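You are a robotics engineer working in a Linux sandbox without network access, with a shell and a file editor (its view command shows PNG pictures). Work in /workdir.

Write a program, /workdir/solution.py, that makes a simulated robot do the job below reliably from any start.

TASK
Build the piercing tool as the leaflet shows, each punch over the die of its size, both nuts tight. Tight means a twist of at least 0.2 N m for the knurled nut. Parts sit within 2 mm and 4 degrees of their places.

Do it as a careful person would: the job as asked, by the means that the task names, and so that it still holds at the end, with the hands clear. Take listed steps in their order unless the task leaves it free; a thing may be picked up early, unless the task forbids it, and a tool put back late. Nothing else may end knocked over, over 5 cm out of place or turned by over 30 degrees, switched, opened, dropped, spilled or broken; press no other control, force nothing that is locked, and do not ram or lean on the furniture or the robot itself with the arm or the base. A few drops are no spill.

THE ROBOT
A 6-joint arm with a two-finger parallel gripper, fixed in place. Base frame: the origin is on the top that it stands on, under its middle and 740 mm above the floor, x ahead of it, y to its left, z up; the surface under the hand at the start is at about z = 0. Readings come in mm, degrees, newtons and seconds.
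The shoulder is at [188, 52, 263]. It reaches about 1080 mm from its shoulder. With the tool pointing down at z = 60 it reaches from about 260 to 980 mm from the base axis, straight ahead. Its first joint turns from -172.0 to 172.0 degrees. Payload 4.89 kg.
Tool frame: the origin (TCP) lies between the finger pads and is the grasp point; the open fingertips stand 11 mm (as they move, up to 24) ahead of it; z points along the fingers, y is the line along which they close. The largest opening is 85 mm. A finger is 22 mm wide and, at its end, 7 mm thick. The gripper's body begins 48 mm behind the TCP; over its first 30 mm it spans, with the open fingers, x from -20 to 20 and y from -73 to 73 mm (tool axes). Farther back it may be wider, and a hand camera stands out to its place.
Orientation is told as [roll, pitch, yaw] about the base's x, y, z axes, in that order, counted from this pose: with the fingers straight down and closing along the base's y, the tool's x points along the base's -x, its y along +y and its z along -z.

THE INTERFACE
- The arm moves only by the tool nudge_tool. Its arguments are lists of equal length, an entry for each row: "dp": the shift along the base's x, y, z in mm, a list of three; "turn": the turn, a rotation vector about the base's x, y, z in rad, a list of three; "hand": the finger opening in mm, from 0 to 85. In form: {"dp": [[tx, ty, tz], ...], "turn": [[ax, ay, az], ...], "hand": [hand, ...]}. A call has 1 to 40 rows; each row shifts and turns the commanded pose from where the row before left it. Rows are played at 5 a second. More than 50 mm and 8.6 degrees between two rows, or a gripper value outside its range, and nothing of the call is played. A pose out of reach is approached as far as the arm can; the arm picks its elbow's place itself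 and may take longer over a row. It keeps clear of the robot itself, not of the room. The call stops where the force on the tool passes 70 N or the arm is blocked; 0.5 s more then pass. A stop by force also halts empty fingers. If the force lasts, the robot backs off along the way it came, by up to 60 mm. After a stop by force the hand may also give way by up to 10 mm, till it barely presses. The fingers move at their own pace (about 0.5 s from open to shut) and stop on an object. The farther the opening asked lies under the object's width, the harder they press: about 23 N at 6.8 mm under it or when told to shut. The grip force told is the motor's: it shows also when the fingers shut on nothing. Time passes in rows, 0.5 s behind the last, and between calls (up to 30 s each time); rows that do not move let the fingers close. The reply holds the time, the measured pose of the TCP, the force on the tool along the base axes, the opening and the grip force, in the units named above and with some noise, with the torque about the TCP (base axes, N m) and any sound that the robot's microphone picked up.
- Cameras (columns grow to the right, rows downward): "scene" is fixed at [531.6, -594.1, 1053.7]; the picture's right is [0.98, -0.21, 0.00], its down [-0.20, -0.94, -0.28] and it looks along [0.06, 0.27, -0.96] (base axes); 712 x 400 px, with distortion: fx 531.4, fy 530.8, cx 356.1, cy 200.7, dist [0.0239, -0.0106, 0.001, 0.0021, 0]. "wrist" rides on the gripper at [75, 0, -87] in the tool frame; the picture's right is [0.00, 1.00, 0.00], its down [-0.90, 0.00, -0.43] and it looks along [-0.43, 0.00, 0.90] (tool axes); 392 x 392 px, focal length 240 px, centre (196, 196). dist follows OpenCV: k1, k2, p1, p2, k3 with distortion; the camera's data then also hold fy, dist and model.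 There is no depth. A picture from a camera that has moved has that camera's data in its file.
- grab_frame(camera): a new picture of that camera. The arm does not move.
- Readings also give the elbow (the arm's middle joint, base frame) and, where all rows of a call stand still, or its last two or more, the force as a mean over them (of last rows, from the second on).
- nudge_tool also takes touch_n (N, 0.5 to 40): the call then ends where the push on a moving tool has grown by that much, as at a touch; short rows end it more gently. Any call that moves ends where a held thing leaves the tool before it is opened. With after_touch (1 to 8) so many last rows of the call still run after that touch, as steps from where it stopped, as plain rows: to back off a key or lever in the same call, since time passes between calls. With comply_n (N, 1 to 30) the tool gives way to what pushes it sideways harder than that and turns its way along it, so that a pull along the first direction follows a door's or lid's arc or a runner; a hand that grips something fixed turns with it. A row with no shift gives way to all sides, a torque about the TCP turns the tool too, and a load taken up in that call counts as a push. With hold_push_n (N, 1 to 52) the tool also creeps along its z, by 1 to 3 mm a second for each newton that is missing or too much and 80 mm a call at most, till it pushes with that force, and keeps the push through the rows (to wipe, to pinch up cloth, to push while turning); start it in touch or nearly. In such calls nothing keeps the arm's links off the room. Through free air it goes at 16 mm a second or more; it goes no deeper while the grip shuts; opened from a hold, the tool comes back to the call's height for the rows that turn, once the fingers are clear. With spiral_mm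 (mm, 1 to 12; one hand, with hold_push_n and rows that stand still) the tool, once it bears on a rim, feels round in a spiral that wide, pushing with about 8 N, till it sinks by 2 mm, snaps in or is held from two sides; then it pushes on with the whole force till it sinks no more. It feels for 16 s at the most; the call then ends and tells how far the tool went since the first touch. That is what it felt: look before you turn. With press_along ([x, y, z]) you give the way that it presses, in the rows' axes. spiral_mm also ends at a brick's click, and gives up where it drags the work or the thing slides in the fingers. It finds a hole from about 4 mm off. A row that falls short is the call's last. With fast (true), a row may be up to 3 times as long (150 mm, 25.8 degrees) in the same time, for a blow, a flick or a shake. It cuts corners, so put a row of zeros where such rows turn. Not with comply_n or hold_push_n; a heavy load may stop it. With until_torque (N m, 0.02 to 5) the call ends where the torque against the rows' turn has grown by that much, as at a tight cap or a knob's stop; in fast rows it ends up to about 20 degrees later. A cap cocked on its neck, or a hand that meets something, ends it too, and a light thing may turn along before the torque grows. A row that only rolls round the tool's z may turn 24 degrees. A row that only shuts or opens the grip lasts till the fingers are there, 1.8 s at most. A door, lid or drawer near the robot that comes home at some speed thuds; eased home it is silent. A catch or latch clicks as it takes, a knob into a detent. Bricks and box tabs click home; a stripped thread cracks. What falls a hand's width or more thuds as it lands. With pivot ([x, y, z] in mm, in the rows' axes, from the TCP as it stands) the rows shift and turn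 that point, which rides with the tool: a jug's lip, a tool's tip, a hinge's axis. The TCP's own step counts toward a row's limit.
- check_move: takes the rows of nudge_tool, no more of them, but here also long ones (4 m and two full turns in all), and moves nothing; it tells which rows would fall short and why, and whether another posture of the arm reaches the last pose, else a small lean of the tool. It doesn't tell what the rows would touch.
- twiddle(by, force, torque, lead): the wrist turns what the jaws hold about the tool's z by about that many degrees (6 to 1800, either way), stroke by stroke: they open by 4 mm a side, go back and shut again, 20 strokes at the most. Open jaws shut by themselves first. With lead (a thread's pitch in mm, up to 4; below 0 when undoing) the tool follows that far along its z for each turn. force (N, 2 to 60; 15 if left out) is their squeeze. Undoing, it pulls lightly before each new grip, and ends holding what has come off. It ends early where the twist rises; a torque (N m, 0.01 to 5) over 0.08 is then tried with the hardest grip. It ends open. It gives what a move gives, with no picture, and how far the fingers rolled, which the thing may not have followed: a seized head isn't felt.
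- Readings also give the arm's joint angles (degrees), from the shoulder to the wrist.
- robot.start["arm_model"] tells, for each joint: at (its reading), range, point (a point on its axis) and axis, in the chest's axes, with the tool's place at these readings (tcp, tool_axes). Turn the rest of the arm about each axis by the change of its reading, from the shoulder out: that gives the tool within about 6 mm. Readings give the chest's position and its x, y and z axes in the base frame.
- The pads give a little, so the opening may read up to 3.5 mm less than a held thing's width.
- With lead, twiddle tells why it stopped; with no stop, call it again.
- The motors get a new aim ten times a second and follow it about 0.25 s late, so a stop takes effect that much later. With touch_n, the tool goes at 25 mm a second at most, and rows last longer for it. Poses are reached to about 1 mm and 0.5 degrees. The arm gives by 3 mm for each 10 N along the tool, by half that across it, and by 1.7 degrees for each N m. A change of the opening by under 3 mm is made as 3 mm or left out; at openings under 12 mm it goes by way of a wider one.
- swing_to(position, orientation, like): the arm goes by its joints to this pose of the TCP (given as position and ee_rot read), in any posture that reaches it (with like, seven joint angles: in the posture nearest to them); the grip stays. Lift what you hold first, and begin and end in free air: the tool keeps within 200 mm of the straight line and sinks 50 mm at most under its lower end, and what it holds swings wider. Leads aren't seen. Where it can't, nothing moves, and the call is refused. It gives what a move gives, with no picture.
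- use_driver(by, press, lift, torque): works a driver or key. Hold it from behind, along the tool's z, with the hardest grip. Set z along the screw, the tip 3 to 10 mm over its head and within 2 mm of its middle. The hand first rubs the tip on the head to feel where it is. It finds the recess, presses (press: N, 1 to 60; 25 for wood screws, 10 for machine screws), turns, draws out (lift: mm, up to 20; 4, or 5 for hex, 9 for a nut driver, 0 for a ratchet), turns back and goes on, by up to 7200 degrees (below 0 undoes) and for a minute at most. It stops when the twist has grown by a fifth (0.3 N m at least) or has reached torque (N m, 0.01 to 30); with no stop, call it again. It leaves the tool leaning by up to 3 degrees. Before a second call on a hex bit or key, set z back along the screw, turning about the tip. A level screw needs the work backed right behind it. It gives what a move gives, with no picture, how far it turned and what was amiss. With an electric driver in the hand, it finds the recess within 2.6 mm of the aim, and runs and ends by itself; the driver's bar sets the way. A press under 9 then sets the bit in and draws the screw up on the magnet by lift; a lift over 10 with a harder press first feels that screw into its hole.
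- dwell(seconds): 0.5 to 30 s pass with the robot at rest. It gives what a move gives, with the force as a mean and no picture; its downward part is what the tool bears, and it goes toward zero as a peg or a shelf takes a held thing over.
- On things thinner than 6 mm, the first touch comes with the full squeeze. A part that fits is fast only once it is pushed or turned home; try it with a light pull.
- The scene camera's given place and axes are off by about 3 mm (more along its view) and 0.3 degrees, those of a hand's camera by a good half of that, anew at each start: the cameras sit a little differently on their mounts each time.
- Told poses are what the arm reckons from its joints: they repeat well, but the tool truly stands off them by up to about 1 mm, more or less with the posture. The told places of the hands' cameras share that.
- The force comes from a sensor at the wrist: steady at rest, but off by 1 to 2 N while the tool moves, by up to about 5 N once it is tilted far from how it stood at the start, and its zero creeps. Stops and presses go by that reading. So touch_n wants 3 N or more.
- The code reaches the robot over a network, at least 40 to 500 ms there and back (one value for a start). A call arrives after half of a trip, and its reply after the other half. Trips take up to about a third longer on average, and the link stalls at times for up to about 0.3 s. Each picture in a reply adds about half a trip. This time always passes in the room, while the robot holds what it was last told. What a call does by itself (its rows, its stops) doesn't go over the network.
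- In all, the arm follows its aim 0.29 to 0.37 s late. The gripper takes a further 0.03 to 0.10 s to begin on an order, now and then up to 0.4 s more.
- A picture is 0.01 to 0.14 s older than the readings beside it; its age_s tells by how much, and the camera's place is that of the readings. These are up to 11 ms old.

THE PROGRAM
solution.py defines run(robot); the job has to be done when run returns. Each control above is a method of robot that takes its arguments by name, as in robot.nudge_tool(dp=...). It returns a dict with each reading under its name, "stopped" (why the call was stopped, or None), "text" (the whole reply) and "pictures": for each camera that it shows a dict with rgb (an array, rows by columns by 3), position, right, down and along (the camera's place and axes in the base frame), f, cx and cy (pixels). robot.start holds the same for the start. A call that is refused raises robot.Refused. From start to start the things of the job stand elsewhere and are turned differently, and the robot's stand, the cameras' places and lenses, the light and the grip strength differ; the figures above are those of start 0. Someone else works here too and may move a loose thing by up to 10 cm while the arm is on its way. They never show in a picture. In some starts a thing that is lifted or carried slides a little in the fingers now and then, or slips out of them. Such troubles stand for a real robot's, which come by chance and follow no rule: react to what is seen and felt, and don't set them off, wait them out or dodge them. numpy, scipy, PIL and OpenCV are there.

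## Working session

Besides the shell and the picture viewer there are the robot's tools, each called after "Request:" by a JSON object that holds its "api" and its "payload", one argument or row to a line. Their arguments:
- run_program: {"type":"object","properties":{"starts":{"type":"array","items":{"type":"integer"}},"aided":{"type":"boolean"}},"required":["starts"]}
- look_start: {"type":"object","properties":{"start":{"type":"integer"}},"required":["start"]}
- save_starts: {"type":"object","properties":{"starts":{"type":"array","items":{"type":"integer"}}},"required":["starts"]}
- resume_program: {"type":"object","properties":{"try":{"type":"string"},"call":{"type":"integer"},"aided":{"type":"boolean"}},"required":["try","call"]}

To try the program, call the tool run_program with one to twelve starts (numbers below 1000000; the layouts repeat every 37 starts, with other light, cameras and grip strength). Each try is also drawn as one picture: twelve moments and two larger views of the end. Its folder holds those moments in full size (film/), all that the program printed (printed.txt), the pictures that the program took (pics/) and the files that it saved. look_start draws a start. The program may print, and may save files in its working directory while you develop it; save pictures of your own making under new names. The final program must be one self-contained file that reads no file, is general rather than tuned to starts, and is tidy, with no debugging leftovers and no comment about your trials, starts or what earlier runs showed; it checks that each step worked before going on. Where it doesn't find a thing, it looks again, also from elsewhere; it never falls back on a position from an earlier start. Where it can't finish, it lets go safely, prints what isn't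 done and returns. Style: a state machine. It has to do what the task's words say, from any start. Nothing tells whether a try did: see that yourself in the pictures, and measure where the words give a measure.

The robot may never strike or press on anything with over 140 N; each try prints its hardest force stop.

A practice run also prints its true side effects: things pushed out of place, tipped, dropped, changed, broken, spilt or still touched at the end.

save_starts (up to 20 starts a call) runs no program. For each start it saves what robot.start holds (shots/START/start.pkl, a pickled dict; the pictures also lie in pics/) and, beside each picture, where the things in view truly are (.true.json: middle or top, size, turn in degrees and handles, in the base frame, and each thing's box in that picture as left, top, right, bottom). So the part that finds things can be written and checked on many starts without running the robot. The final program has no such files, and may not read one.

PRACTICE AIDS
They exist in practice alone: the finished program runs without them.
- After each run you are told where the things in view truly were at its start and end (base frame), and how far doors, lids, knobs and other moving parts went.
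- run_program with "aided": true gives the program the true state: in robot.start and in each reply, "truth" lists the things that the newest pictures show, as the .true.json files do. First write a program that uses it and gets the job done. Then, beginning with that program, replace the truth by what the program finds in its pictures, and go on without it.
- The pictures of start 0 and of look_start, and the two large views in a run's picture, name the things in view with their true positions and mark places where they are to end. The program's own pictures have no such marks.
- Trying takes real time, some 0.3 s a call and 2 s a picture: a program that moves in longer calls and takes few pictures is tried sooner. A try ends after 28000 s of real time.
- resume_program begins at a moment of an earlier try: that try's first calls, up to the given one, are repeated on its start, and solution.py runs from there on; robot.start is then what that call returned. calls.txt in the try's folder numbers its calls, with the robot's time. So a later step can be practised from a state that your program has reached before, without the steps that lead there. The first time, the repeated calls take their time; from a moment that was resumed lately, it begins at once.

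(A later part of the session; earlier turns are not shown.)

Request:
{"api": "run_program", "payload": {
  "starts": [18,19,21,22,25,27,29,30,31,33,34,7],
  "aided": true
}}

```text
start 18: the program ran to its end; ended at 648 s after 411 calls; force stops 0; side effects: none; picture: runs/029_start18/film.png
truly, at the start (base frame, mm): guide pillar middle [650.0, -240.0, 48.0], turned 0.0 degrees; guide pillar middle [695.0, -240.0, 48.0], turned 0.0 degrees; small die bush middle [509.0, -484.0, 9.0], turned -122.0 degrees; medium die bush middle [787.0, -303.0, 9.0], turned 59.0 degrees; large die bush middle [702.0, -166.0, 9.0], turned -118.0 degrees; die plate middle [172.0, -285.0, 15.0], turned -2.0 degrees; stripper plate middle [170.0, -446.0, 15.0], turned 0.0 degrees; die spring middle [599.0, -309.0, 15.0], turned -153.0 degrees; die spring middle [824.0, -432.0, 15.0], turned -151.0 degrees; punch plate middle [436.0, -206.0, 19.0], turned 153.0 degrees; small punch middle [785.0, -240.0, 31.0], turned 0.0 degrees; medium punch middle [776.0, -474.0, 27.0], turned 107.0 degrees; large punch middle [611.0, -169.0, 27.0], turned -69.0 degrees; backing plate middle [170.0, -372.0, 15.0], turned 0.0 degrees; knurled nut middle [573.0, -490.0, 9.0], turned 117.0 degrees; knurled nut middle [592.0, -256.0, 9.0], turned -151.0 degrees
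truly, at the end (base frame, mm): guide pillar middle [522.0, -330.0, 48.0], turned -14.0 degrees; die plate middle [450.0, -330.0, 27.0], turned 0.0 degrees; stripper plate middle [450.0, -330.0, 36.0], turned 0.0 degrees; die spring middle [522.0, -330.0, 56.0], turned -151.0 degrees; die spring middle [378.0, -330.0, 56.0], turned 179.0 degrees; punch plate middle [450.0, -330.0, 90.0], turned 0.0 degrees; backing plate middle [450.0, -331.0, 94.0], turned 0.0 degrees; knurled nut middle [404.0, -330.0, 114.0], turned 116.0 degrees; knurled nut middle [496.0, -331.0, 114.0], turned -166.0 degrees; tool bolster middle [450.0, -330.0, 11.0], turned 0.0 degrees; piercing tool leaflet middle [543.0, -28.0, 133.0], turned 0.0 degrees
aim: the held thing left the tool (test)
aim: the held thing left the tool (test)
check: the large die bush is not in its seat
aim: the held thing left the tool (test)
The piercing tool is built and both nuts are tight.

start 19: the program ran to its end; ended at 1004 s after 631 calls; force stops 0; side effects: none; picture: runs/029_start19/film.png
truly, at the start (base frame, mm): guide pillar middle [750.0, -240.0, 48.0], turned 0.0 degrees; guide pillar middle [795.0, -240.0, 48.0], turned 0.0 degrees; small die bush middle [894.0, -122.0, 9.0], turned -132.0 degrees; medium die bush middle [711.0, -313.0, 9.0], turned 111.0 degrees; large die bush middle [511.0, -411.0, 9.0], turned -172.0 degrees; die plate middle [270.0, -298.0, 15.0], turned 0.0 degrees; stripper plate middle [270.0, -446.0, 15.0], turned 0.0 degrees; die spring middle [447.0, -237.0, 15.0], turned -81.0 degrees; die spring middle [798.0, -302.0, 15.0], turned 16.0 degrees; punch plate middle [270.0, -224.0, 29.0], turned 0.0 degrees; small punch middle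 [885.0, -240.0, 31.0], turned 0.0 degrees; medium punch middle [647.0, -446.0, 27.0], turned 27.0 degrees; large punch middle [808.0, -142.0, 27.0], turned -68.0 degrees; backing plate middle [270.0, -372.0, 15.0], turned 0.0 degrees; knurled nut middle [874.0, -487.0, 9.0], turned 87.0 degrees; knurled nut middle [878.0, -374.0, 9.0], turned 43.0 degrees
truly, at the end (base frame, mm): 
aim: the held thing left the tool (test)
check: the guide pillar is not in its seat
sight: the guide pillar is not as it was
aim: the held thing left the tool (test)
check: the large die bush is not in its seat
aim: stopped in row 1: the held thing left the tool; the commanded pose is now the measured one
check: the large die bush is not in its seat
sight: the large die bush is not as it was
sight: the large die bush is not as it was
sight: the large die bush is not as it was
sight: the large die bush is not as it was
approach: the large die bush is out of reach
approach: the large die bush is out of reach
approach: the large die bush is out of reach
SKIP large die bush
insert: the die plate does not go home
insert: the die plate does not go home
insert: the die plate does not go home
aim: stopped in row 4: the held thing left the tool; the commanded pose is now the measured one
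insert: the die plate does not go home
insert: the die plate does not go home
aim: stopped in row 3: the held thing left the tool; the commanded pose is now the measured one
sight: the die plate is not as it was
insert: the die plate does not go home
insert: the die plate does not go home
insert: the die plate does not go home
insert: the die plate does not go home
insert: the die plate does not go home
insert: the die plate does not go home
recover: stopped in row 3: the held thing left the tool; the commanded pose is now the measured one
check: the die plate is not in its seat
approach: the die plate is out of reach
insert: the die plate does not go home
insert: the die plate does not go home
insert: the die plate does not go home
Not done: die plate, stripper plate, die spring, die spring, punch plate, small punch, medium punch, large punch, backing plate, knurled nut, knurled nut, tightening the nuts

start 21: the program ran to its end; ended at 867 s after 530 calls; force stops 0; side effects: none; picture: runs/029_start21/film.png
truly, at the start (base frame, mm): guide pillar middle [750.0, -240.0, 48.0], turned 0.0 degrees; guide pillar middle [795.0, -240.0, 48.0], turned 0.0 degrees; small die bush middle [557.0, -225.0, 9.0], turned -36.0 degrees; medium die bush middle [671.0, -162.0, 9.0], turned 61.0 degrees; large die bush middle [751.0, -180.0, 9.0], turned 132.0 degrees; die plate middle [270.0, -298.0, 15.0], turned 0.0 degrees; stripper plate middle [270.0, -446.0, 15.0], turned 0.0 degrees; die spring middle [981.0, -387.0, 15.0], turned -34.0 degrees; die spring middle [850.0, -119.0, 15.0], turned 129.0 degrees; punch plate middle [347.0, -205.0, 28.0], turned -12.0 degrees; small punch middle [885.0, -240.0, 31.0], turned 0.0 degrees; medium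 punch middle [757.0, -406.0, 27.0], turned 165.0 degrees; large punch middle [627.0, -201.0, 27.0], turned 96.0 degrees; backing plate middle [556.0, -477.0, 5.0], turned -158.0 degrees; knurled nut middle [873.0, -434.0, 9.0], turned 7.0 degrees; knurled nut middle [722.0, -344.0, 9.0], turned -1.0 degrees
truly, at the end (base frame, mm): guide pillar middle [478.0, -330.0, 48.0], turned -30.0 degrees; guide pillar middle [622.0, -330.0, 48.0], turned -15.0 degrees; die plate middle [550.0, -330.0, 27.0], turned 0.0 degrees; stripper plate middle [550.0, -330.0, 36.0], turned 0.0 degrees; punch plate middle [550.0, -330.0, 90.0], turned 0.0 degrees; backing plate middle [549.0, -330.0, 94.0], turned -180.0 degrees; knurled nut middle [596.0, -330.0, 114.0], turned 3.0 degrees; knurled nut middle [504.0, -330.0, 114.0], turned -3.0 degrees; tool bolster middle [550.0, -330.0, 11.0], turned 0.0 degrees; piercing tool leaflet middle [584.0, -2.0, 133.0], turned 8.0 degrees
aim: the held thing left the tool (test)
pick: the fingers missed the small die bush
sight: the small die bush is not as it was
aim: the held thing left the tool (test)
aim: stopped in row 5: the held thing left the tool; the commanded pose is now the measured one
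aim: the held thing left the tool (test)
check: the die spring is not in its seat
sight: the die spring is not as it was
aim: the held thing left the tool (test)
pick: stopped in row 1: the held thing left the tool; the commanded pose is now the measured one
aim: the held thing left the tool (test)
sight: the large punch is not as it was
pick: stopped in row 1: the held thing left the tool; the commanded pose is now the measured one
aim: the held thing left the tool (test)
The piercing tool is built and both nuts are tight.

start 22: the program ran to its end; ended at 973 s after 633 calls; force stops 0; side effects: none; picture: runs/029_start22/film.png
truly, at the start (base frame, mm): guide pillar middle [750.0, -190.0, 48.0], turned 0.0 degrees; guide pillar middle [795.0, -190.0, 48.0], turned 0.0 degrees; small die bush middle [776.0, -462.0, 9.0], turned 0.0 degrees; medium die bush middle [526.0, -154.0, 9.0], turned -78.0 degrees; large die bush middle [436.0, -478.0, 9.0], turned 83.0 degrees; die plate middle [270.0, -248.0, 15.0], turned 0.0 degrees; stripper plate middle [270.0, -396.0, 15.0], turned 0.0 degrees; die spring middle [629.0, -400.0, 15.0], turned 167.0 degrees; die spring middle [929.0, -360.0, 15.0], turned -77.0 degrees; punch plate middle [381.0, -163.0, 25.0], turned 1.0 degrees; small punch middle [885.0, -190.0, 31.0], turned 0.0 degrees; medium punch middle [860.0, -313.0, 27.0], turned -150.0 degrees; large punch middle [630.0, -166.0, 27.0], turned 37.0 degrees; backing plate middle [270.0, -322.0, 15.0], turned 0.0 degrees; knurled nut middle [1016.0, -185.0, 9.0], turned -171.0 degrees; knurled nut middle [925.0, -441.0, 9.0], turned 51.0 degrees
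truly, at the end (base frame, mm): guide pillar middle [622.0, -280.0, 48.0], turned -175.0 degrees; guide pillar middle [478.0, -280.0, 48.0], turned -32.0 degrees; large die bush middle [436.0, -478.0, 9.0], turned 83.0 degrees; die plate middle [550.0, -280.0, 27.0], turned 0.0 degrees; stripper plate middle [550.0, -280.0, 36.0], turned 0.0 degrees; punch plate middle [549.0, -279.0, 90.0], turned 0.0 degrees; backing plate middle [550.0, -280.0, 94.0], turned 0.0 degrees; knurled nut middle [503.0, -279.0, 114.0], turned 163.0 degrees; knurled nut middle [595.0, -280.0, 114.0], turned 47.0 degrees; tool bolster middle [550.0, -280.0, 11.0], turned 0.0 degrees; piercing tool leaflet middle [509.0, 54.0, 133.0], turned 9.0 degrees
aim: the held thing left the tool (test)
check: the guide pillar is not in its seat
sight: the guide pillar is not as it was
insert: the guide pillar does not go home
sight: the guide pillar is not as it was
aim: the held thing left the tool (test)
sight: the large die bush is not as it was
search: the large die bush is not to be seen
search: the large die bush is not to be seen
SKIP large die bush
aim: the held thing left the tool (test)
aim: the held thing left the tool (test)
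aim: stopped in row 1: the held thing left the tool; the commanded pose is now the measured one
sight: the punch plate is not as it was
aim: the held thing left the tool (test)
sight: the small punch is not as it was
The piercing tool is built and both nuts are tight.

start 25: the program ran to its end; ended at 1020 s after 607 calls; force stops 0; side effects: none; picture: runs/029_start25/film.png
truly, at the start (base frame, mm): guide pillar middle [750.0, -240.0, 48.0], turned 0.0 degrees; guide pillar middle [795.0, -240.0, 48.0], turned 0.0 degrees; small die bush middle [688.0, -220.0, 9.0], turned 114.0 degrees; medium die bush middle [836.0, -489.0, 9.0], turned -1.0 degrees; large die bush middle [784.0, -393.0, 9.0], turned 4.0 degrees; die plate middle [269.0, -283.0, 15.0], turned 0.0 degrees; stripper plate middle [270.0, -446.0, 15.0], turned 0.0 degrees; die spring middle [1007.0, -307.0, 15.0], turned -152.0 degrees; die spring middle [709.0, -425.0, 15.0], turned -93.0 degrees; punch plate middle [281.0, -177.0, 26.0], turned 1.0 degrees; small punch middle [885.0, -240.0, 31.0], turned 0.0 degrees; medium punch middle [814.0, -140.0, 27.0], turned -102.0 degrees; large punch middle [847.0, -336.0, 27.0], turned -131.0 degrees; backing plate middle [519.0, -205.0, 5.0], turned 174.0 degrees; knurled nut middle [784.0, -101.0, 9.0], turned 96.0 degrees; knurled nut middle [715.0, -297.0, 9.0], turned -85.0 degrees
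truly, at the end (base frame, mm): guide pillar middle [478.0, -330.0, 48.0], turned -34.0 degrees; guide pillar middle [622.0, -330.0, 48.0], turned -11.0 degrees; small die bush middle [526.0, -330.0, 23.0], turned 99.0 degrees; medium die bush middle [547.0, -328.0, 26.0], turned -53.0 degrees; large die bush middle [574.0, -330.0, 23.0], turned 19.0 degrees; die plate middle [550.0, -481.0, 5.0], turned -15.0 degrees; stripper plate middle [270.0, -446.0, 15.0], turned 0.0 degrees; die spring middle [1007.0, -307.0, 15.0], turned -152.0 degrees; die spring middle [709.0, -425.0, 15.0], turned -93.0 degrees; punch plate middle [281.0, -177.0, 26.0], turned 1.0 degrees; small punch middle [885.0, -240.0, 31.0], turned 0.0 degrees; medium punch middle [814.0, -140.0, 27.0], turned -102.0 degrees; large punch middle [847.0, -336.0, 27.0], turned -131.0 degrees; backing plate middle [519.0, -205.0, 5.0], turned 174.0 degrees; knurled nut middle [784.0, -101.0, 9.0], turned 96.0 degrees; knurled nut middle [715.0, -297.0, 9.0], turned -85.0 degrees
aim: the held thing left the tool (test)
check: the guide pillar is not in its seat
aim: the held thing left the tool (test)
check: the medium die bush is not in its seat
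sight: the medium die bush is not as it was
sight: the medium die bush is not as it was
sight: the medium die bush is not as it was
insert: the die plate does not go home
insert: the die plate does not go home
insert: the die plate does not go home
insert: the die plate does not go home
insert: the die plate does not go home
insert: the die plate does not go home
insert: the die plate does not go home
insert: the die plate does not go home
insert: the die plate does not go home
insert: the die plate does not go home
insert: the die plate does not go home
insert: the die plate does not go home
insert: the die plate does not go home
insert: the die plate does not go home
insert: the die plate does not go home
insert: the die plate does not go home
insert: the die plate does not go home
insert: the die plate does not go home
Not done: die plate, stripper plate, die spring, die spring, punch plate, small punch, medium punch, large punch, backing plate, knurled nut, knurled nut, tightening the nuts

start 27: the program ran to its end; ended at 660 s after 379 calls; force stops 0; side effects: none; picture: runs/029_start27/film.png
truly, at the start (base frame, mm): guide pillar middle [750.0, -240.0, 48.0], turned 0.0 degrees; guide pillar middle [795.0, -240.0, 48.0], turned 0.0 degrees; small die bush middle [692.0, -171.0, 9.0], turned -151.0 degrees; medium die bush middle [475.0, -251.0, 9.0], turned 5.0 degrees; large die bush middle [439.0, -185.0, 9.0], turned 165.0 degrees; die plate middle [270.0, -298.0, 15.0], turned 0.0 degrees; stripper plate middle [270.0, -446.0, 15.0], turned 0.0 degrees; die spring middle [814.0, -305.0, 15.0], turned 90.0 degrees; die spring middle [638.0, -429.0, 15.0], turned 144.0 degrees; punch plate middle [270.0, -224.0, 29.0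], turned 0.0 degrees; small punch middle [885.0, -240.0, 31.0], turned 0.0 degrees; medium punch middle [843.0, -423.0, 27.0], turned -157.0 degrees; large punch middle [994.0, -286.0, 27.0], turned -90.0 degrees; backing plate middle [464.0, -449.0, 5.0], turned -14.0 degrees; knurled nut middle [599.0, -243.0, 9.0], turned 86.0 degrees; knurled nut middle [941.0, -106.0, 9.0], turned 134.0 degrees
truly, at the end (base frame, mm): guide pillar middle [478.0, -330.0, 48.0], turned -30.0 degrees; guide pillar middle [622.0, -330.0, 48.0], turned -15.0 degrees; die plate middle [550.0, -330.0, 27.0], turned 0.0 degrees; stripper plate middle [550.0, -330.0, 36.0], turned 0.0 degrees; punch plate middle [550.0, -331.0, 90.0], turned 0.0 degrees; backing plate middle [550.0, -331.0, 94.0], turned 1.0 degrees; knurled nut middle [596.0, -331.0, 114.0], turned 82.0 degrees; knurled nut middle [504.0, -331.0, 114.0], turned 104.0 degrees; tool bolster middle [550.0, -330.0, 11.0], turned 0.0 degrees; piercing tool leaflet middle [533.0, -20.0, 133.0], turned 2.0 degrees
aim: the held thing left the tool (test)
aim: the held thing left the tool (test)
The piercing tool is built and both nuts are tight.

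start 29: the program ran to its end; ended at 934 s after 548 calls; force stops 0; side effects: none; picture: runs/029_start29/film.png
truly, at the start (base frame, mm): guide pillar middle [750.0, -240.0, 48.0], turned 0.0 degrees; guide pillar middle [795.0, -240.0, 48.0], turned 0.0 degrees; small die bush middle [697.0, -340.0, 9.0], turned 107.0 degrees; medium die bush middle [909.0, -190.0, 9.0], turned -73.0 degrees; large die bush middle [402.0, -327.0, 9.0], turned 77.0 degrees; die plate middle [270.0, -298.0, 15.0], turned 0.0 degrees; stripper plate middle [270.0, -446.0, 15.0], turned 0.0 degrees; die spring middle [557.0, -234.0, 15.0], turned 64.0 degrees; die spring middle [560.0, -435.0, 15.0], turned 126.0 degrees; punch plate middle [285.0, -183.0, 28.0], turned -8.0 degrees; small punch middle [885.0, -240.0, 31.0], turned 0.0 degrees; medium punch middle [793.0, -472.0, 27.0], turned -130.0 degrees; large punch middle [761.0, -369.0, 27.0], turned 119.0 degrees; backing plate middle [270.0, -372.0, 15.0], turned 0.0 degrees; knurled nut middle [612.0, -174.0, 9.0], turned -70.0 degrees; knurled nut middle [630.0, -231.0, 9.0], turned -61.0 degrees
truly, at the end (base frame, mm): guide pillar middle [622.0, -330.0, 48.0], turned -11.0 degrees; small die bush middle [526.0, -330.0, 23.0], turned 91.0 degrees; medium die bush middle [549.0, -330.0, 23.0], turned -104.0 degrees; large die bush middle [573.0, -330.0, 26.0], turned 107.0 degrees; die plate middle [671.0, -480.0, 5.0], turned 0.0 degrees; stripper plate middle [270.0, -446.0, 15.0], turned 0.0 degrees; die spring middle [557.0, -234.0, 15.0], turned 64.0 degrees; die spring middle [560.0, -435.0, 15.0], turned 126.0 degrees; punch plate middle [285.0, -183.0, 28.0], turned -8.0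 degrees; small punch middle [885.0, -240.0, 31.0], turned 0.0 degrees; medium punch middle [793.0, -472.0, 27.0], turned -130.0 degrees; large punch middle [761.0, -369.0, 27.0], turned 119.0 degrees; backing plate middle [270.0, -372.0, 15.0], turned 0.0 degrees; knurled nut middle [612.0, -174.0, 9.0], turned -70.0 degrees; knurled nut middle [630.0, -231.0, 9.0], turned -61.0 degrees; tool bolster middle [550.0, -330.0, 11.0], turned 0.0 degrees
aim: the held thing left the tool (test)
check: the large die bush is not in its seat
sight: the large die bush is not as it was
insert: the die plate does not go home
insert: the die plate does not go home
insert: the die plate does not go home
insert: the die plate does not go home
insert: the die plate does not go home
insert: the die plate does not go home
insert: the die plate does not go home
insert: the die plate does not go home
insert: the die plate does not go home
insert: the die plate does not go home
insert: the die plate does not go home
insert: the die plate does not go home
insert: the die plate does not go home
insert: the die plate does not go home
insert: the die plate does not go home
insert: the die plate does not go home
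insert: the die plate does not go home
insert: the die plate does not go home
Not done: die plate, stripper plate, die spring, die spring, punch plate, small punch, medium punch, large punch, backing plate, knurled nut, knurled nut, tightening the nuts

start 30: the program ran to its end; ended at 1077 s after 601 calls; force stops 0; side effects: none; picture: runs/029_start30/film.png
truly, at the start (base frame, mm): guide pillar middle [240.0, -350.0, 48.0], turned 90.0 degrees; guide pillar middle [240.0, -305.0, 48.0], turned 90.0 degrees; small die bush middle [389.0, -223.0, 9.0], turned -56.0 degrees; medium die bush middle [370.0, -395.0, 9.0], turned 26.0 degrees; large die bush middle [486.0, -559.0, 9.0], turned -49.0 degrees; die plate middle [307.0, -833.0, 15.0], turned 92.0 degrees; stripper plate middle [446.0, -830.0, 15.0], turned 90.0 degrees; die spring middle [150.0, -421.0, 15.0], turned -102.0 degrees; die spring middle [301.0, -181.0, 15.0], turned 48.0 degrees; punch plate middle [224.0, -830.0, 29.0], turned 90.0 degrees; small punch middle [240.0, -215.0, 31.0], turned 90.0 degrees; medium punch middle [450.0, -236.0, 27.0], turned -72.0 degrees; large punch middle [341.0, -308.0, 27.0], turned -13.0 degrees; backing plate middle [372.0, -830.0, 15.0], turned 90.0 degrees; knurled nut middle [425.0, -149.0, 9.0], turned 76.0 degrees; knurled nut middle [393.0, -308.0, 9.0], turned 31.0 degrees
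truly, at the end (base frame, mm): guide pillar middle [330.0, -622.0, 48.0], turned 90.0 degrees; guide pillar middle [330.0, -479.0, 48.0], turned 95.0 degrees; die plate middle [330.0, -550.0, 27.0], turned 90.0 degrees; stripper plate middle [330.0, -550.0, 36.0], turned 90.0 degrees; punch plate middle [330.0, -551.0, 90.0], turned 90.0 degrees; small punch middle [378.0, -357.0, 5.0], turned -93.0 degrees; backing plate middle [330.0, -551.0, 94.0], turned 90.0 degrees; knurled nut middle [330.0, -505.0, 114.0], turned 46.0 degrees; knurled nut middle [330.0, -597.0, 114.0], turned 16.0 degrees; tool bolster middle [330.0, -550.0, 11.0], turned 90.0 degrees; piercing tool leaflet middle [20.0, -610.0, 133.0], turned 90.0 degrees
aim: the held thing left the tool (test)
aim: the held thing left the tool (test)
aim: the held thing left the tool (test)
check: the medium die bush is not in its seat
aim: the held thing left the tool (test)
approach: the stripper plate is out of reach
drag: there is no clear way for the hand
approach: the stripper plate is out of reach
drag: there is no clear way for the hand
approach: the stripper plate is out of reach
approach: the stripper plate is out of reach
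aim: the held thing left the tool (test)
sight: the die spring is not as it was
aim: the held thing left the tool (test)
aim: the held thing left the tool (test)
approach: the small punch is out of reach
approach: the small punch is out of reach
sight: the small punch is not as it was
search: the small punch is not to be seen
sight: the small punch is not as it was
SKIP small punch
The piercing tool is built and both nuts are tight.

start 31: the program ran to its end; ended at 1009 s after 670 calls; force stops 0; side effects: none; picture: runs/029_start31/film.png
truly, at the start (base frame, mm): guide pillar middle [750.0, -190.0, 48.0], turned 0.0 degrees; guide pillar middle [795.0, -190.0, 48.0], turned 0.0 degrees; small die bush middle [735.0, -114.0, 9.0], turned -113.0 degrees; medium die bush middle [555.0, -375.0, 9.0], turned 11.0 degrees; large die bush middle [802.0, -280.0, 9.0], turned 35.0 degrees; die plate middle [273.0, -235.0, 15.0], turned 1.0 degrees; stripper plate middle [270.0, -396.0, 15.0], turned 0.0 degrees; die spring middle [974.0, -262.0, 15.0], turned 98.0 degrees; die spring middle [733.0, -382.0, 15.0], turned -91.0 degrees; punch plate middle [324.0, -145.0, 29.0], turned 9.0 degrees; small punch middle [885.0, -190.0, 31.0], turned 0.0 degrees; medium punch middle [893.0, -328.0, 27.0], turned -178.0 degrees; large punch middle [735.0, -318.0, 27.0], turned 149.0 degrees; backing plate middle [270.0, -322.0, 15.0], turned 0.0 degrees; knurled nut middle [890.0, -113.0, 9.0], turned -31.0 degrees; knurled nut middle [980.0, -330.0, 9.0], turned 23.0 degrees
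truly, at the end (base frame, mm): guide pillar middle [478.0, -280.0, 48.0], turned -34.0 degrees; guide pillar middle [622.0, -280.0, 48.0], turned -11.0 degrees; small die bush middle [526.0, -280.0, 23.0], turned -163.0 degrees; medium die bush middle [548.0, -282.0, 26.0], turned -53.0 degrees; large die bush middle [574.0, -280.0, 23.0], turned 113.0 degrees; die plate middle [550.0, -431.0, 5.0], turned -15.0 degrees; stripper plate middle [270.0, -396.0, 15.0], turned 0.0 degrees; die spring middle [974.0, -262.0, 15.0], turned 98.0 degrees; die spring middle [733.0, -382.0, 15.0], turned -91.0 degrees; punch plate middle [324.0, -145.0, 29.0], turned 9.0 degrees; small punch middle [885.0, -190.0, 31.0], turned 0.0 degrees; medium punch middle [893.0, -328.0, 27.0], turned -178.0 degrees; large punch middle [735.0, -318.0, 27.0], turned 149.0 degrees; knurled nut middle [890.0, -113.0, 9.0], turned -31.0 degrees; knurled nut middle [980.0, -330.0, 9.0], turned 23.0 degrees; tool bolster middle [550.0, -280.0, 11.0], turned 0.0 degrees
aim: the held thing left the tool (test)
check: the small die bush is not in its seat
sight: the small die bush is not as it was
approach: the small die bush is out of reach
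aim: the held thing left the tool (test)
check: the medium die bush is not in its seat
pick: the fingers missed the medium die bush
sight: the medium die bush is not as it was
sight: the medium die bush is not as it was
sight: the medium die bush is not as it was
aim: the held thing left the tool (test)
aim: the held thing left the tool (test)
approach: the die plate is out of reach
insert: the die plate does not go home
insert: the die plate does not go home
insert: the die plate does not go home
insert: the die plate does not go home
insert: the die plate does not go home
insert: the die plate does not go home
insert: the die plate does not go home
insert: the die plate does not go home
insert: the die plate does not go home
insert: the die plate does not go home
insert: the die plate does not go home
insert: the die plate does not go home
insert: the die plate does not go home
insert: the die plate does not go home
insert: the die plate does not go home
insert: the die plate does not go home
Not done: die plate, stripper plate, die spring, die spring, punch plate, small punch, medium punch, large punch, backing plate, knurled nut, knurled nut, tightening the nuts

start 33: the program ran to its end; ended at 1453 s after 931 calls; force stops 0; side effects: none; picture: runs/029_start33/film.png
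truly, at the start (base frame, mm): guide pillar middle [750.0, -240.0, 48.0], turned 0.0 degrees; guide pillar middle [795.0, -240.0, 48.0], turned 0.0 degrees; small die bush middle [1016.0, -280.0, 9.0], turned 17.0 degrees; medium die bush middle [584.0, -422.0, 9.0], turned 13.0 degrees; large die bush middle [642.0, -145.0, 9.0], turned -67.0 degrees; die plate middle [273.0, -309.0, 15.0], turned 1.0 degrees; stripper plate middle [270.0, -446.0, 15.0], turned 0.0 degrees; die spring middle [920.0, -390.0, 15.0], turned 52.0 degrees; die spring middle [842.0, -400.0, 15.0], turned 103.0 degrees; punch plate middle [310.0, -204.0, 29.0], turned -161.0 degrees; small punch middle [885.0, -240.0, 31.0], turned 0.0 degrees; medium punch middle [895.0, -295.0, 27.0], turned 129.0 degrees; large punch middle [892.0, -167.0, 27.0], turned 55.0 degrees; backing plate middle [479.0, -480.0, 5.0], turned 25.0 degrees; knurled nut middle [901.0, -499.0, 9.0], turned 180.0 degrees; knurled nut middle [848.0, -337.0, 9.0], turned -163.0 degrees
truly, at the end (base frame, mm): guide pillar middle [621.0, -330.0, 48.0], turned -12.0 degrees; guide pillar middle [561.0, -443.0, 8.0], turned 21.0 degrees; small die bush middle [1066.0, -405.0, 9.0], turned 32.0 degrees; medium die bush middle [548.0, -329.0, 26.0], turned 30.0 degrees; large die bush middle [574.0, -329.0, 26.0], turned -76.0 degrees; die plate middle [550.0, -327.0, 33.0], turned -2.0 degrees; stripper plate middle [550.0, -201.0, 5.0], turned 15.0 degrees; die spring middle [920.0, -390.0, 15.0], turned 52.0 degrees; die spring middle [842.0, -400.0, 15.0], turned 103.0 degrees; punch plate middle [310.0, -204.0, 29.0], turned -161.0 degrees; small punch middle [885.0, -240.0, 31.0], turned 0.0 degrees; medium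 punch middle [895.0, -295.0, 27.0], turned 129.0 degrees; large punch middle [892.0, -167.0, 27.0], turned 55.0 degrees; backing plate middle [479.0, -480.0, 5.0], turned 25.0 degrees; knurled nut middle [901.0, -499.0, 9.0], turned 180.0 degrees; knurled nut middle [848.0, -337.0, 9.0], turned -163.0 degrees
aim: stopped in row 1: the held thing left the tool; the commanded pose is now the measured one
aim: the held thing left the tool (test)
approach: the small die bush is out of reach
drag: there is no clear way for the hand
approach: the small die bush is out of reach
search: the small die bush is not to be seen
drag: there is no clear way for the hand
approach: the small die bush is out of reach
SKIP small die bush
aim: the held thing left the tool (test)
check: the medium die bush is not in its seat
aim: the held thing left the tool (test)
check: the large die bush is not in its seat
pick: the fingers missed the large die bush
sight: the large die bush is not as it was
sight: the large die bush is not as it was
sight: the large die bush is not as it was
approach: the large die bush is out of reach
search: the large die bush is not to be seen
SKIP large die bush
insert: the die plate does not go home
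insert: the die plate does not go home
insert: the die plate does not go home
insert: the die plate does not go home
insert: the die plate does not go home
insert: the die plate does not go home
insert: the die plate does not go home
insert: the die plate does not go home
recover: stopped in row 3: the held thing left the tool; the commanded pose is now the measured one
aim: the held thing left the tool (test)
insert: the stripper plate does not go home
insert: the stripper plate does not go home
insert: the stripper plate does not go home
stage: the spot is not bare
insert: the stripper plate does not go home
insert: the stripper plate does not go home
insert: the stripper plate does not go home
insert: the stripper plate does not go home
insert: the stripper plate does not go home
insert: the stripper plate does not go home
insert: the stripper plate does not go home
insert: the stripper plate does not go home
insert: the stripper plate does not go home
insert: the stripper plate does not go home
insert: the stripper plate does not go home
insert: the stripper plate does not go home
insert: the stripper plate does not go home
Not done: stripper plate, die spring, die spring, punch plate, small punch, medium punch, large punch, backing plate, knurled nut, knurled nut, tightening the nuts

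start 34: the program ran to its end; ended at 643 s after 399 calls; force stops 0; side effects: none; picture: runs/029_start34/film.png
truly, at the start (base frame, mm): guide pillar middle [750.0, -240.0, 48.0], turned 0.0 degrees; guide pillar middle [795.0, -240.0, 48.0], turned 0.0 degrees; small die bush middle [892.0, -191.0, 9.0], turned -150.0 degrees; medium die bush middle [641.0, -417.0, 9.0], turned 114.0 degrees; large die bush middle [863.0, -282.0, 9.0], turned 32.0 degrees; die plate middle [269.0, -296.0, 15.0], turned 0.0 degrees; stripper plate middle [270.0, -446.0, 15.0], turned 0.0 degrees; die spring middle [874.0, -465.0, 15.0], turned 67.0 degrees; die spring middle [740.0, -444.0, 15.0], turned 128.0 degrees; punch plate middle [270.0, -224.0, 29.0], turned 0.0 degrees; small punch middle [885.0, -240.0, 31.0], turned 0.0 degrees; medium punch middle [922.0, -294.0, 27.0], turned 165.0 degrees; large punch middle [752.0, -164.0, 27.0], turned 127.0 degrees; backing plate middle [270.0, -372.0, 15.0], turned 0.0 degrees; knurled nut middle [797.0, -92.0, 9.0], turned 49.0 degrees; knurled nut middle [884.0, -112.0, 9.0], turned 59.0 degrees
truly, at the end (base frame, mm): guide pillar middle [478.0, -330.0, 48.0], turned -31.0 degrees; guide pillar middle [622.0, -330.0, 48.0], turned -14.0 degrees; die plate middle [550.0, -330.0, 27.0], turned 0.0 degrees; stripper plate middle [550.0, -330.0, 36.0], turned 0.0 degrees; punch plate middle [551.0, -330.0, 90.0], turned 0.0 degrees; backing plate middle [551.0, -331.0, 94.0], turned 1.0 degrees; knurled nut middle [597.0, -330.0, 114.0], turned 12.0 degrees; knurled nut middle [505.0, -331.0, 114.0], turned 29.0 degrees; tool bolster middle [550.0, -330.0, 11.0], turned 0.0 degrees; piercing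 tool leaflet middle [479.0, -54.0, 133.0], turned 13.0 degrees
aim: the held thing left the tool (test)
check: the medium die bush is not in its seat
aim: the held thing left the tool (test)
aim: the held thing left the tool (test)
aim: the held thing left the tool (test)
The piercing tool is built and both nuts are tight.

start 7: the program ran to its end; ended at 964 s after 607 calls; force stops 0; side effects: none; picture: runs/029_start7/film.png
truly, at the start (base frame, mm): guide pillar middle [700.0, -190.0, 48.0], turned 0.0 degrees; guide pillar middle [745.0, -190.0, 48.0], turned 0.0 degrees; small die bush middle [722.0, -306.0, 9.0], turned 92.0 degrees; medium die bush middle [988.0, -287.0, 9.0], turned -90.0 degrees; large die bush middle [889.0, -399.0, 9.0], turned 98.0 degrees; die plate middle [221.0, -225.0, 15.0], turned -3.0 degrees; stripper plate middle [222.0, -398.0, 15.0], turned 2.0 degrees; die spring middle [769.0, -322.0, 15.0], turned 19.0 degrees; die spring middle [759.0, -259.0, 15.0], turned -20.0 degrees; punch plate middle [475.0, -157.0, 19.0], turned 174.0 degrees; small punch middle [835.0, -190.0, 31.0], turned 0.0 degrees; medium punch middle [602.0, -170.0, 27.0], turned 119.0 degrees; large punch middle [577.0, -429.0, 27.0], turned 101.0 degrees; backing plate middle [220.0, -322.0, 15.0], turned 0.0 degrees; knurled nut middle [842.0, -317.0, 9.0], turned -177.0 degrees; knurled nut middle [657.0, -241.0, 9.0], turned 100.0 degrees
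truly, at the end (base frame, mm): guide pillar middle [572.0, -280.0, 48.0], turned 0.0 degrees; guide pillar middle [428.0, -280.0, 48.0], turned -28.0 degrees; die plate middle [500.0, -280.0, 27.0], turned 0.0 degrees; stripper plate middle [500.0, -280.0, 36.0], turned 0.0 degrees; die spring middle [572.0, -280.0, 56.0], turned 17.0 degrees; die spring middle [427.0, -280.0, 56.0], turned -51.0 degrees; punch plate middle [500.0, -269.0, 60.0], turned 66.0 degrees; small punch middle [835.0, -190.0, 31.0], turned 0.0 degrees; medium punch middle [602.0, -170.0, 27.0], turned 119.0 degrees; large punch middle [577.0, -429.0, 27.0], turned 101.0 degrees; backing plate middle [220.0, -322.0, 15.0], turned 0.0 degrees; knurled nut middle [842.0, -317.0, 9.0], turned -177.0 degrees; knurled nut middle [657.0, -241.0, 9.0], turned 100.0 degrees; piercing tool leaflet middle [569.0, 28.0, 133.0], turned 7.0 degrees
aim: the held thing left the tool (test)
approach: the guide pillar is out of reach
approach: the guide pillar is out of reach
aim: the held thing left the tool (test)
aim: the held thing left the tool (test)
aim: the held thing left the tool (test)
aim: the held thing left the tool (test)
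check: the punch plate is not in its seat
search: the punch plate is not to be seen
approach: the punch plate is out of reach
search: the punch plate is not to be seen
search: the punch plate is not to be seen
approach: the punch plate is out of reach
approach: the punch plate is out of reach
search: the punch plate is not to be seen
Not done: punch plate, small punch, medium punch, large punch, backing plate, knurled nut, knurled nut, tightening the nuts
```

```bash
cd /workdir; cat > tr.sh <<'EOF'
#!/bin/bash
# tr.sh run from-part to-part [width]
awk -v lo=$2 -v hi=$3 '/^== /{p=$2} p>=lo && p<=hi' runs/$1/trace.txt | grep -v "search.* -$" | grep -v "^  recover" | sed 's/np.float64//g; s/array//g; s/stopped in row/row/; s/  */ /g' | cut -c1-${4:-170}
EOF
chmod +x tr.sh; ./tr.sh 029_start25 4 4; ./tr.sh 029_start29 5 5;  ./tr.sh 029_start31 4 4
```

```text
== 4 medium die bush #140 t=191.4
 sight #142-143 [ 835.8 -489.3 -0. ] 0.71 err [-0.2 -0.3 -0.5] tilt 0.0/0 lean 0 cost 5.1
 DROP medium die bush row 14/15 at [-1.7 0.8 50.5]
 !! aim #146-149 t=209.6: the held thing left the tool (test) 
 !! check #153-157 t=217.3: the medium die bush is not in its seat [bush 0.26 [ 549.2 -330.3 14.1]] [bush 0.23 [ 547.3 -331.1 14.1]]
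 search #159-162 [(([ 545.7, -325.2, 30.6]), (0.53), 'err [-1.3 2.8 3.6] tilt 0.0/34')]
 !! sight #164-165 t=225.9: the medium die bush is not as it was 
 search #167-170 [(([ 548.2, -325.8, 30.6]), (0.46), 'err [1.2 2.2 3.6] tilt 0.0/34')]
 !! sight #172-173 t=235.6: the medium die bush is not as it was 
 search #175-178 [(([ 546.4, -322.7, 30.6]), (0.59), 'err [-0.6 5.3 3.6] tilt 0.0/34')]
 !! sight #180-181 t=250.9: the medium die bush is not as it was 
 check #208-209 [bush 0.50 [ 547.8 -328.3 14.1]] [bolster 0.53 [ 549.5 -328.3 0.1]] err [ 0.8 -0.3 -4.4] tilt 0.1/34
== 5 large die bush #134 t=193.4
 sight #136-137 [ 402.6 -326.8 -0. ] 0.76 err [ 0.6 0.2 -0.5] tilt 0.0/0 lean 0 cost 2.2
 DROP large die bush row 8/10 at [23.9 -0.1 50.6]
 !! aim #140-143 t=209.7: the held thing left the tool (test) 
 !! check #147-151 t=217.4: the large die bush is not in its seat [bush 0.25 [ 573.4 -329.9 14.1]] [bush 0.30 [ 574.9 -329.3 14.1]]
 search #153-156 [(([ 566.7, -332.5, 30.6]), (0.43), 'err [-6.3 -1.5 4.6] tilt 0.0/42')]
 !! sight #158-159 t=225.8: the large die bush is not as it was 
 check #167-168 [bush 0.36 [ 574.6 -327.8 14.1]] [bolster 0.69 [ 549.8 -329.1 0.1]] err [ 1.6 3.2 -3.4] tilt 0.0/42
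== 4 medium die bush #175 t=234.6
 sight #177-178 [ 554.9 -375.1 -0. ] 0.66 err [-0.1 -0.1 -0.5] tilt 0.0/0 lean 0 cost 2.8
 DROP medium die bush row 10/11 at [-2.2 -0.1 50.7]
 !! aim #181-184 t=249.5: the held thing left the tool (test) 
 !! check #188-192 t=256.2: the medium die bush is not in its seat [bush 0.30 [ 548.2 -280.5 13.9]] [bush 0.32 [ 548. -280. 13.9]]
 search #194-197 [(([ 546.5, -283.9, 30.4]), (0.66), 'err [-0.5 -1.9 4.4] tilt 0.0/22')]
 sight #199-200 [ 544.4 -283.3 21.9] 0.45 err [-2.6 -1.3 4.4] tilt 0.0/22 lean 0 cost 2.3
 #202 nudge [] pos [546.2, -283.1, 60.4] F [0.0, 1.3, 1.4] o 6.1 g 0.8 | row 2: the held thing left the tool 
 !! pick #200-203 t=269.6: the fingers missed the medium die bush 
 !! sight #207-208 t=274.1: the medium die bush is not as it was 
 search #210-213 [(([ 549.8, -284.3, 30.4]), (0.53), 'err [ 1.8 -2.3 4.4] tilt 0.0/24')]
 !! sight #215-216 t=282.8: the medium die bush is not as it was 
 search #224-227 [(([ 548.2, -286.3, 30.4]), (0.6), 'err [ 0.2 -4.3 4.4] tilt 0.0/24')]
 !! sight #229-230 t=299.9: the medium die bush is not as it was 
 check #241-242 [bush 0.46 [ 547.4 -281.6 13.9]] [bolster 0.85 [ 550. -280.9 -0.1]] err [-0.6 0.4 -3.6] tilt 0.0/24
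```

```bash
cd /workdir && cat t_slips.py; cat t_drops.py | head -30
```

```text
from dev import *; import core as C, sys
np.set_printoptions(precision=0,suppress=True,linewidth=200)
for pat in sys.argv[1:]:
  for d in sorted(glob.glob(f'runs/{pat}*')):
    if not os.path.exists(d+'/moves.pkl'): continue
    M=pickle.load(open(d+'/moves.pkl','rb')); L=getlog(d[5:])
    for k,m in enumerate(M):
        if m['stopped'] and 'left the tool' in m['stopped']:
            g=[x for x in M[:k] if x['tag']=='pick' and not np.any(x['args'].get('dp',[1]))][-1]
            e=[e for e in L if e['n']<m['n']][-1]; name=e['part'][0]
            after=[t for x in L if x['n']>m['n'] and x['truth'] for t in x['truth'] if t['name']==name and np.hypot(*(np.array(t['centre'])-m['position'])[:2])<200][:2]
            print(d[5:],m['n'],m['tag'],name,f"dt {m['clock']-g['clock']:.1f}",'moved',np.array(m['position'])-g['position'],'->',[(np.array(t['centre'])-[*m['position'][:2],0],t['tilt']) for t in after[:1]])
from dev import *; import core as C, sys, re
np.set_printoptions(precision=0,suppress=True,linewidth=200)
def drops(pat):
  for d in sorted(glob.glob(f'runs/{pat}*')):
    if not os.path.exists(d+'/moves.pkl'): continue
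    M=pickle.load(open(d+'/moves.pkl','rb')); L=getlog(d[5:])
    for k,m in enumerate(M):
        h=m['args'].get('hand',[0])
        if (m['stopped'] and 'left the tool' in m['stopped']) or (m['tag']=='aim' and h[-1]>h[0]+5):
            e=[e for e in L if e['n']<m['n']][-1]; name=e['part'][0]; nb=len(e['built'])
            before=[t['centre'] for x in L if x['n']<m['n'] and x['truth'] for t in x['truth'] if t['name']==name]
            later=[x for x in L if x['n']>m['n'] and len(x['built'])==nb]
            T=[(x,t) for x in later if x['truth'] for t in x['truth'] if t['name']==name]
            new=[(x,t) for x,t in T if all(np.linalg.norm(np.array(t['centre'])-b)>2.5 for b in before)]
            yield d[5:],m,name,e,later,(new or T or [(None,None)])[0][1],any(len(x['built'])>nb for x in L)
if __name__=='__main__':
  for pat in sys.argv[1:]:
    for run,m,name,e,later,t,ok in drops(pat):
        Bi=C.inverse(e['built'][0][1])
        print(run[4:],m['n'],name,'hand',C.apply(Bi,m['position']),'->',t and (C.apply(Bi,t['centre']),t['tilt']),'pics',len(later),'' if ok else 'FAIL')
```

```bash
cd /workdir && ./py t_slips.py 015 016 017 018 022 029 | sed 's/array//g; s/_start/_/; s/  */ /g; s/knurled //; s/die //; s/guide //' | cut -c1-110
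```

```text
015_0 244 aim medium punch dt 2.2 moved [ 0. 0. 35.] -> [(([ 6., 27., 6.]), 86)]
015_4 227 aim small punch dt 2.6 moved [-0. 0. 34.] -> [(([ 0., 0., 31.]), 0)]
015_6 153 aim plate dt 3.1 moved [ 53. -30. 106.] -> [(([-56., 27., 15.]), 0)]
015_6 307 aim nut dt 2.9 moved [-8. 5. 93.] -> [(([38., 23., 9.]), 180)]
018_0 223 aim spring dt 3.9 moved [ 16. -191. 111.] -> [(([-145., 1., 56.]), 0)]
018_1 317 pick nut dt 1.5 moved [ 0. -0. 30.] -> [(([-84., -61., 9.]), 0)]
018_10 199 pick spring dt 1.4 moved [ 1. 0. 30.] -> [(([-1., 0., 15.]), 0)]
018_2 213 pick spring dt 1.7 moved [-0. -1. 30.] -> [(([ 83., -62., 56.]), 0)]
018_4 93 aim pillar dt 2.4 moved [-0. 0. 32.] -> [(([-1., -0., 48.]), 0)]
018_4 108 aim pillar dt 2.2 moved [-1. 0. 30.] -> [(([ 0., 0., 48.]), 0)]
018_4 225 aim stripper plate dt 4.2 moved [280. 56. 101.] -> [(([-53., -26., 5.]), 0)]
018_4 334 pick large punch dt 1.4 moved [-0. 0. 30.] -> [(([-1., 2., 27.]), 0)]
022_23 161 aim medium bush dt 4.0 moved [-63. 27. 91.] -> []
029_19 195 aim large bush dt 1.7 moved [ 0. 0. 30.] -> [(([12., 18., 26.]), 146)]
029_19 360 aim plate dt 2.7 moved [10. 36. 84.] -> [(([-11., -39., 5.]), 0)]
029_19 408 aim plate dt 59.3 moved [ 21. 92. 111.] -> [(([-3., -4., 16.]), 31)]
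029_19 538 recover plate dt 86.2 moved [ 20. 152. 111.] -> [(([ -6., -80., 5.]), 180)]
029_21 224 aim stripper plate dt 3.7 moved [ 72. 32. 103.] -> [(([-62., -35., 5.]), 0)]
029_21 394 pick large punch dt 1.3 moved [-0. 0. 30.] -> [(([-1., 1., 27.]), 0)]
029_21 460 pick large punch dt 1.4 moved [ 0. 0. 29.] -> [(([-0., -2., 27.]), 0)]
029_22 454 aim spring dt 2.0 moved [ 0. -0. 34.] -> [(([-2., 0., 15.]), 0)]
029_30 327 aim spring dt 2.7 moved [-0. -0. 35.] -> [(([-1., -1., 15.]), 0)]
029_31 202 pick medium bush dt 24.2 moved [-9. 92. 27.] -> [(([ 2., 1., 26.]), 24)]
029_33 94 aim pillar dt 1.7 moved [ 0. -0. 30.] -> [(([ 0., 0., 48.]), 0)]
029_33 531 recover plate dt 55.5 moved [-101. 151. 112.] -> [(([ 1., 0., 34.]), 5)]
029_7 294 aim spring dt 3.0 moved [-41. 6. 94.] -> [(([ 40., -21., 15.]), 0)]
```

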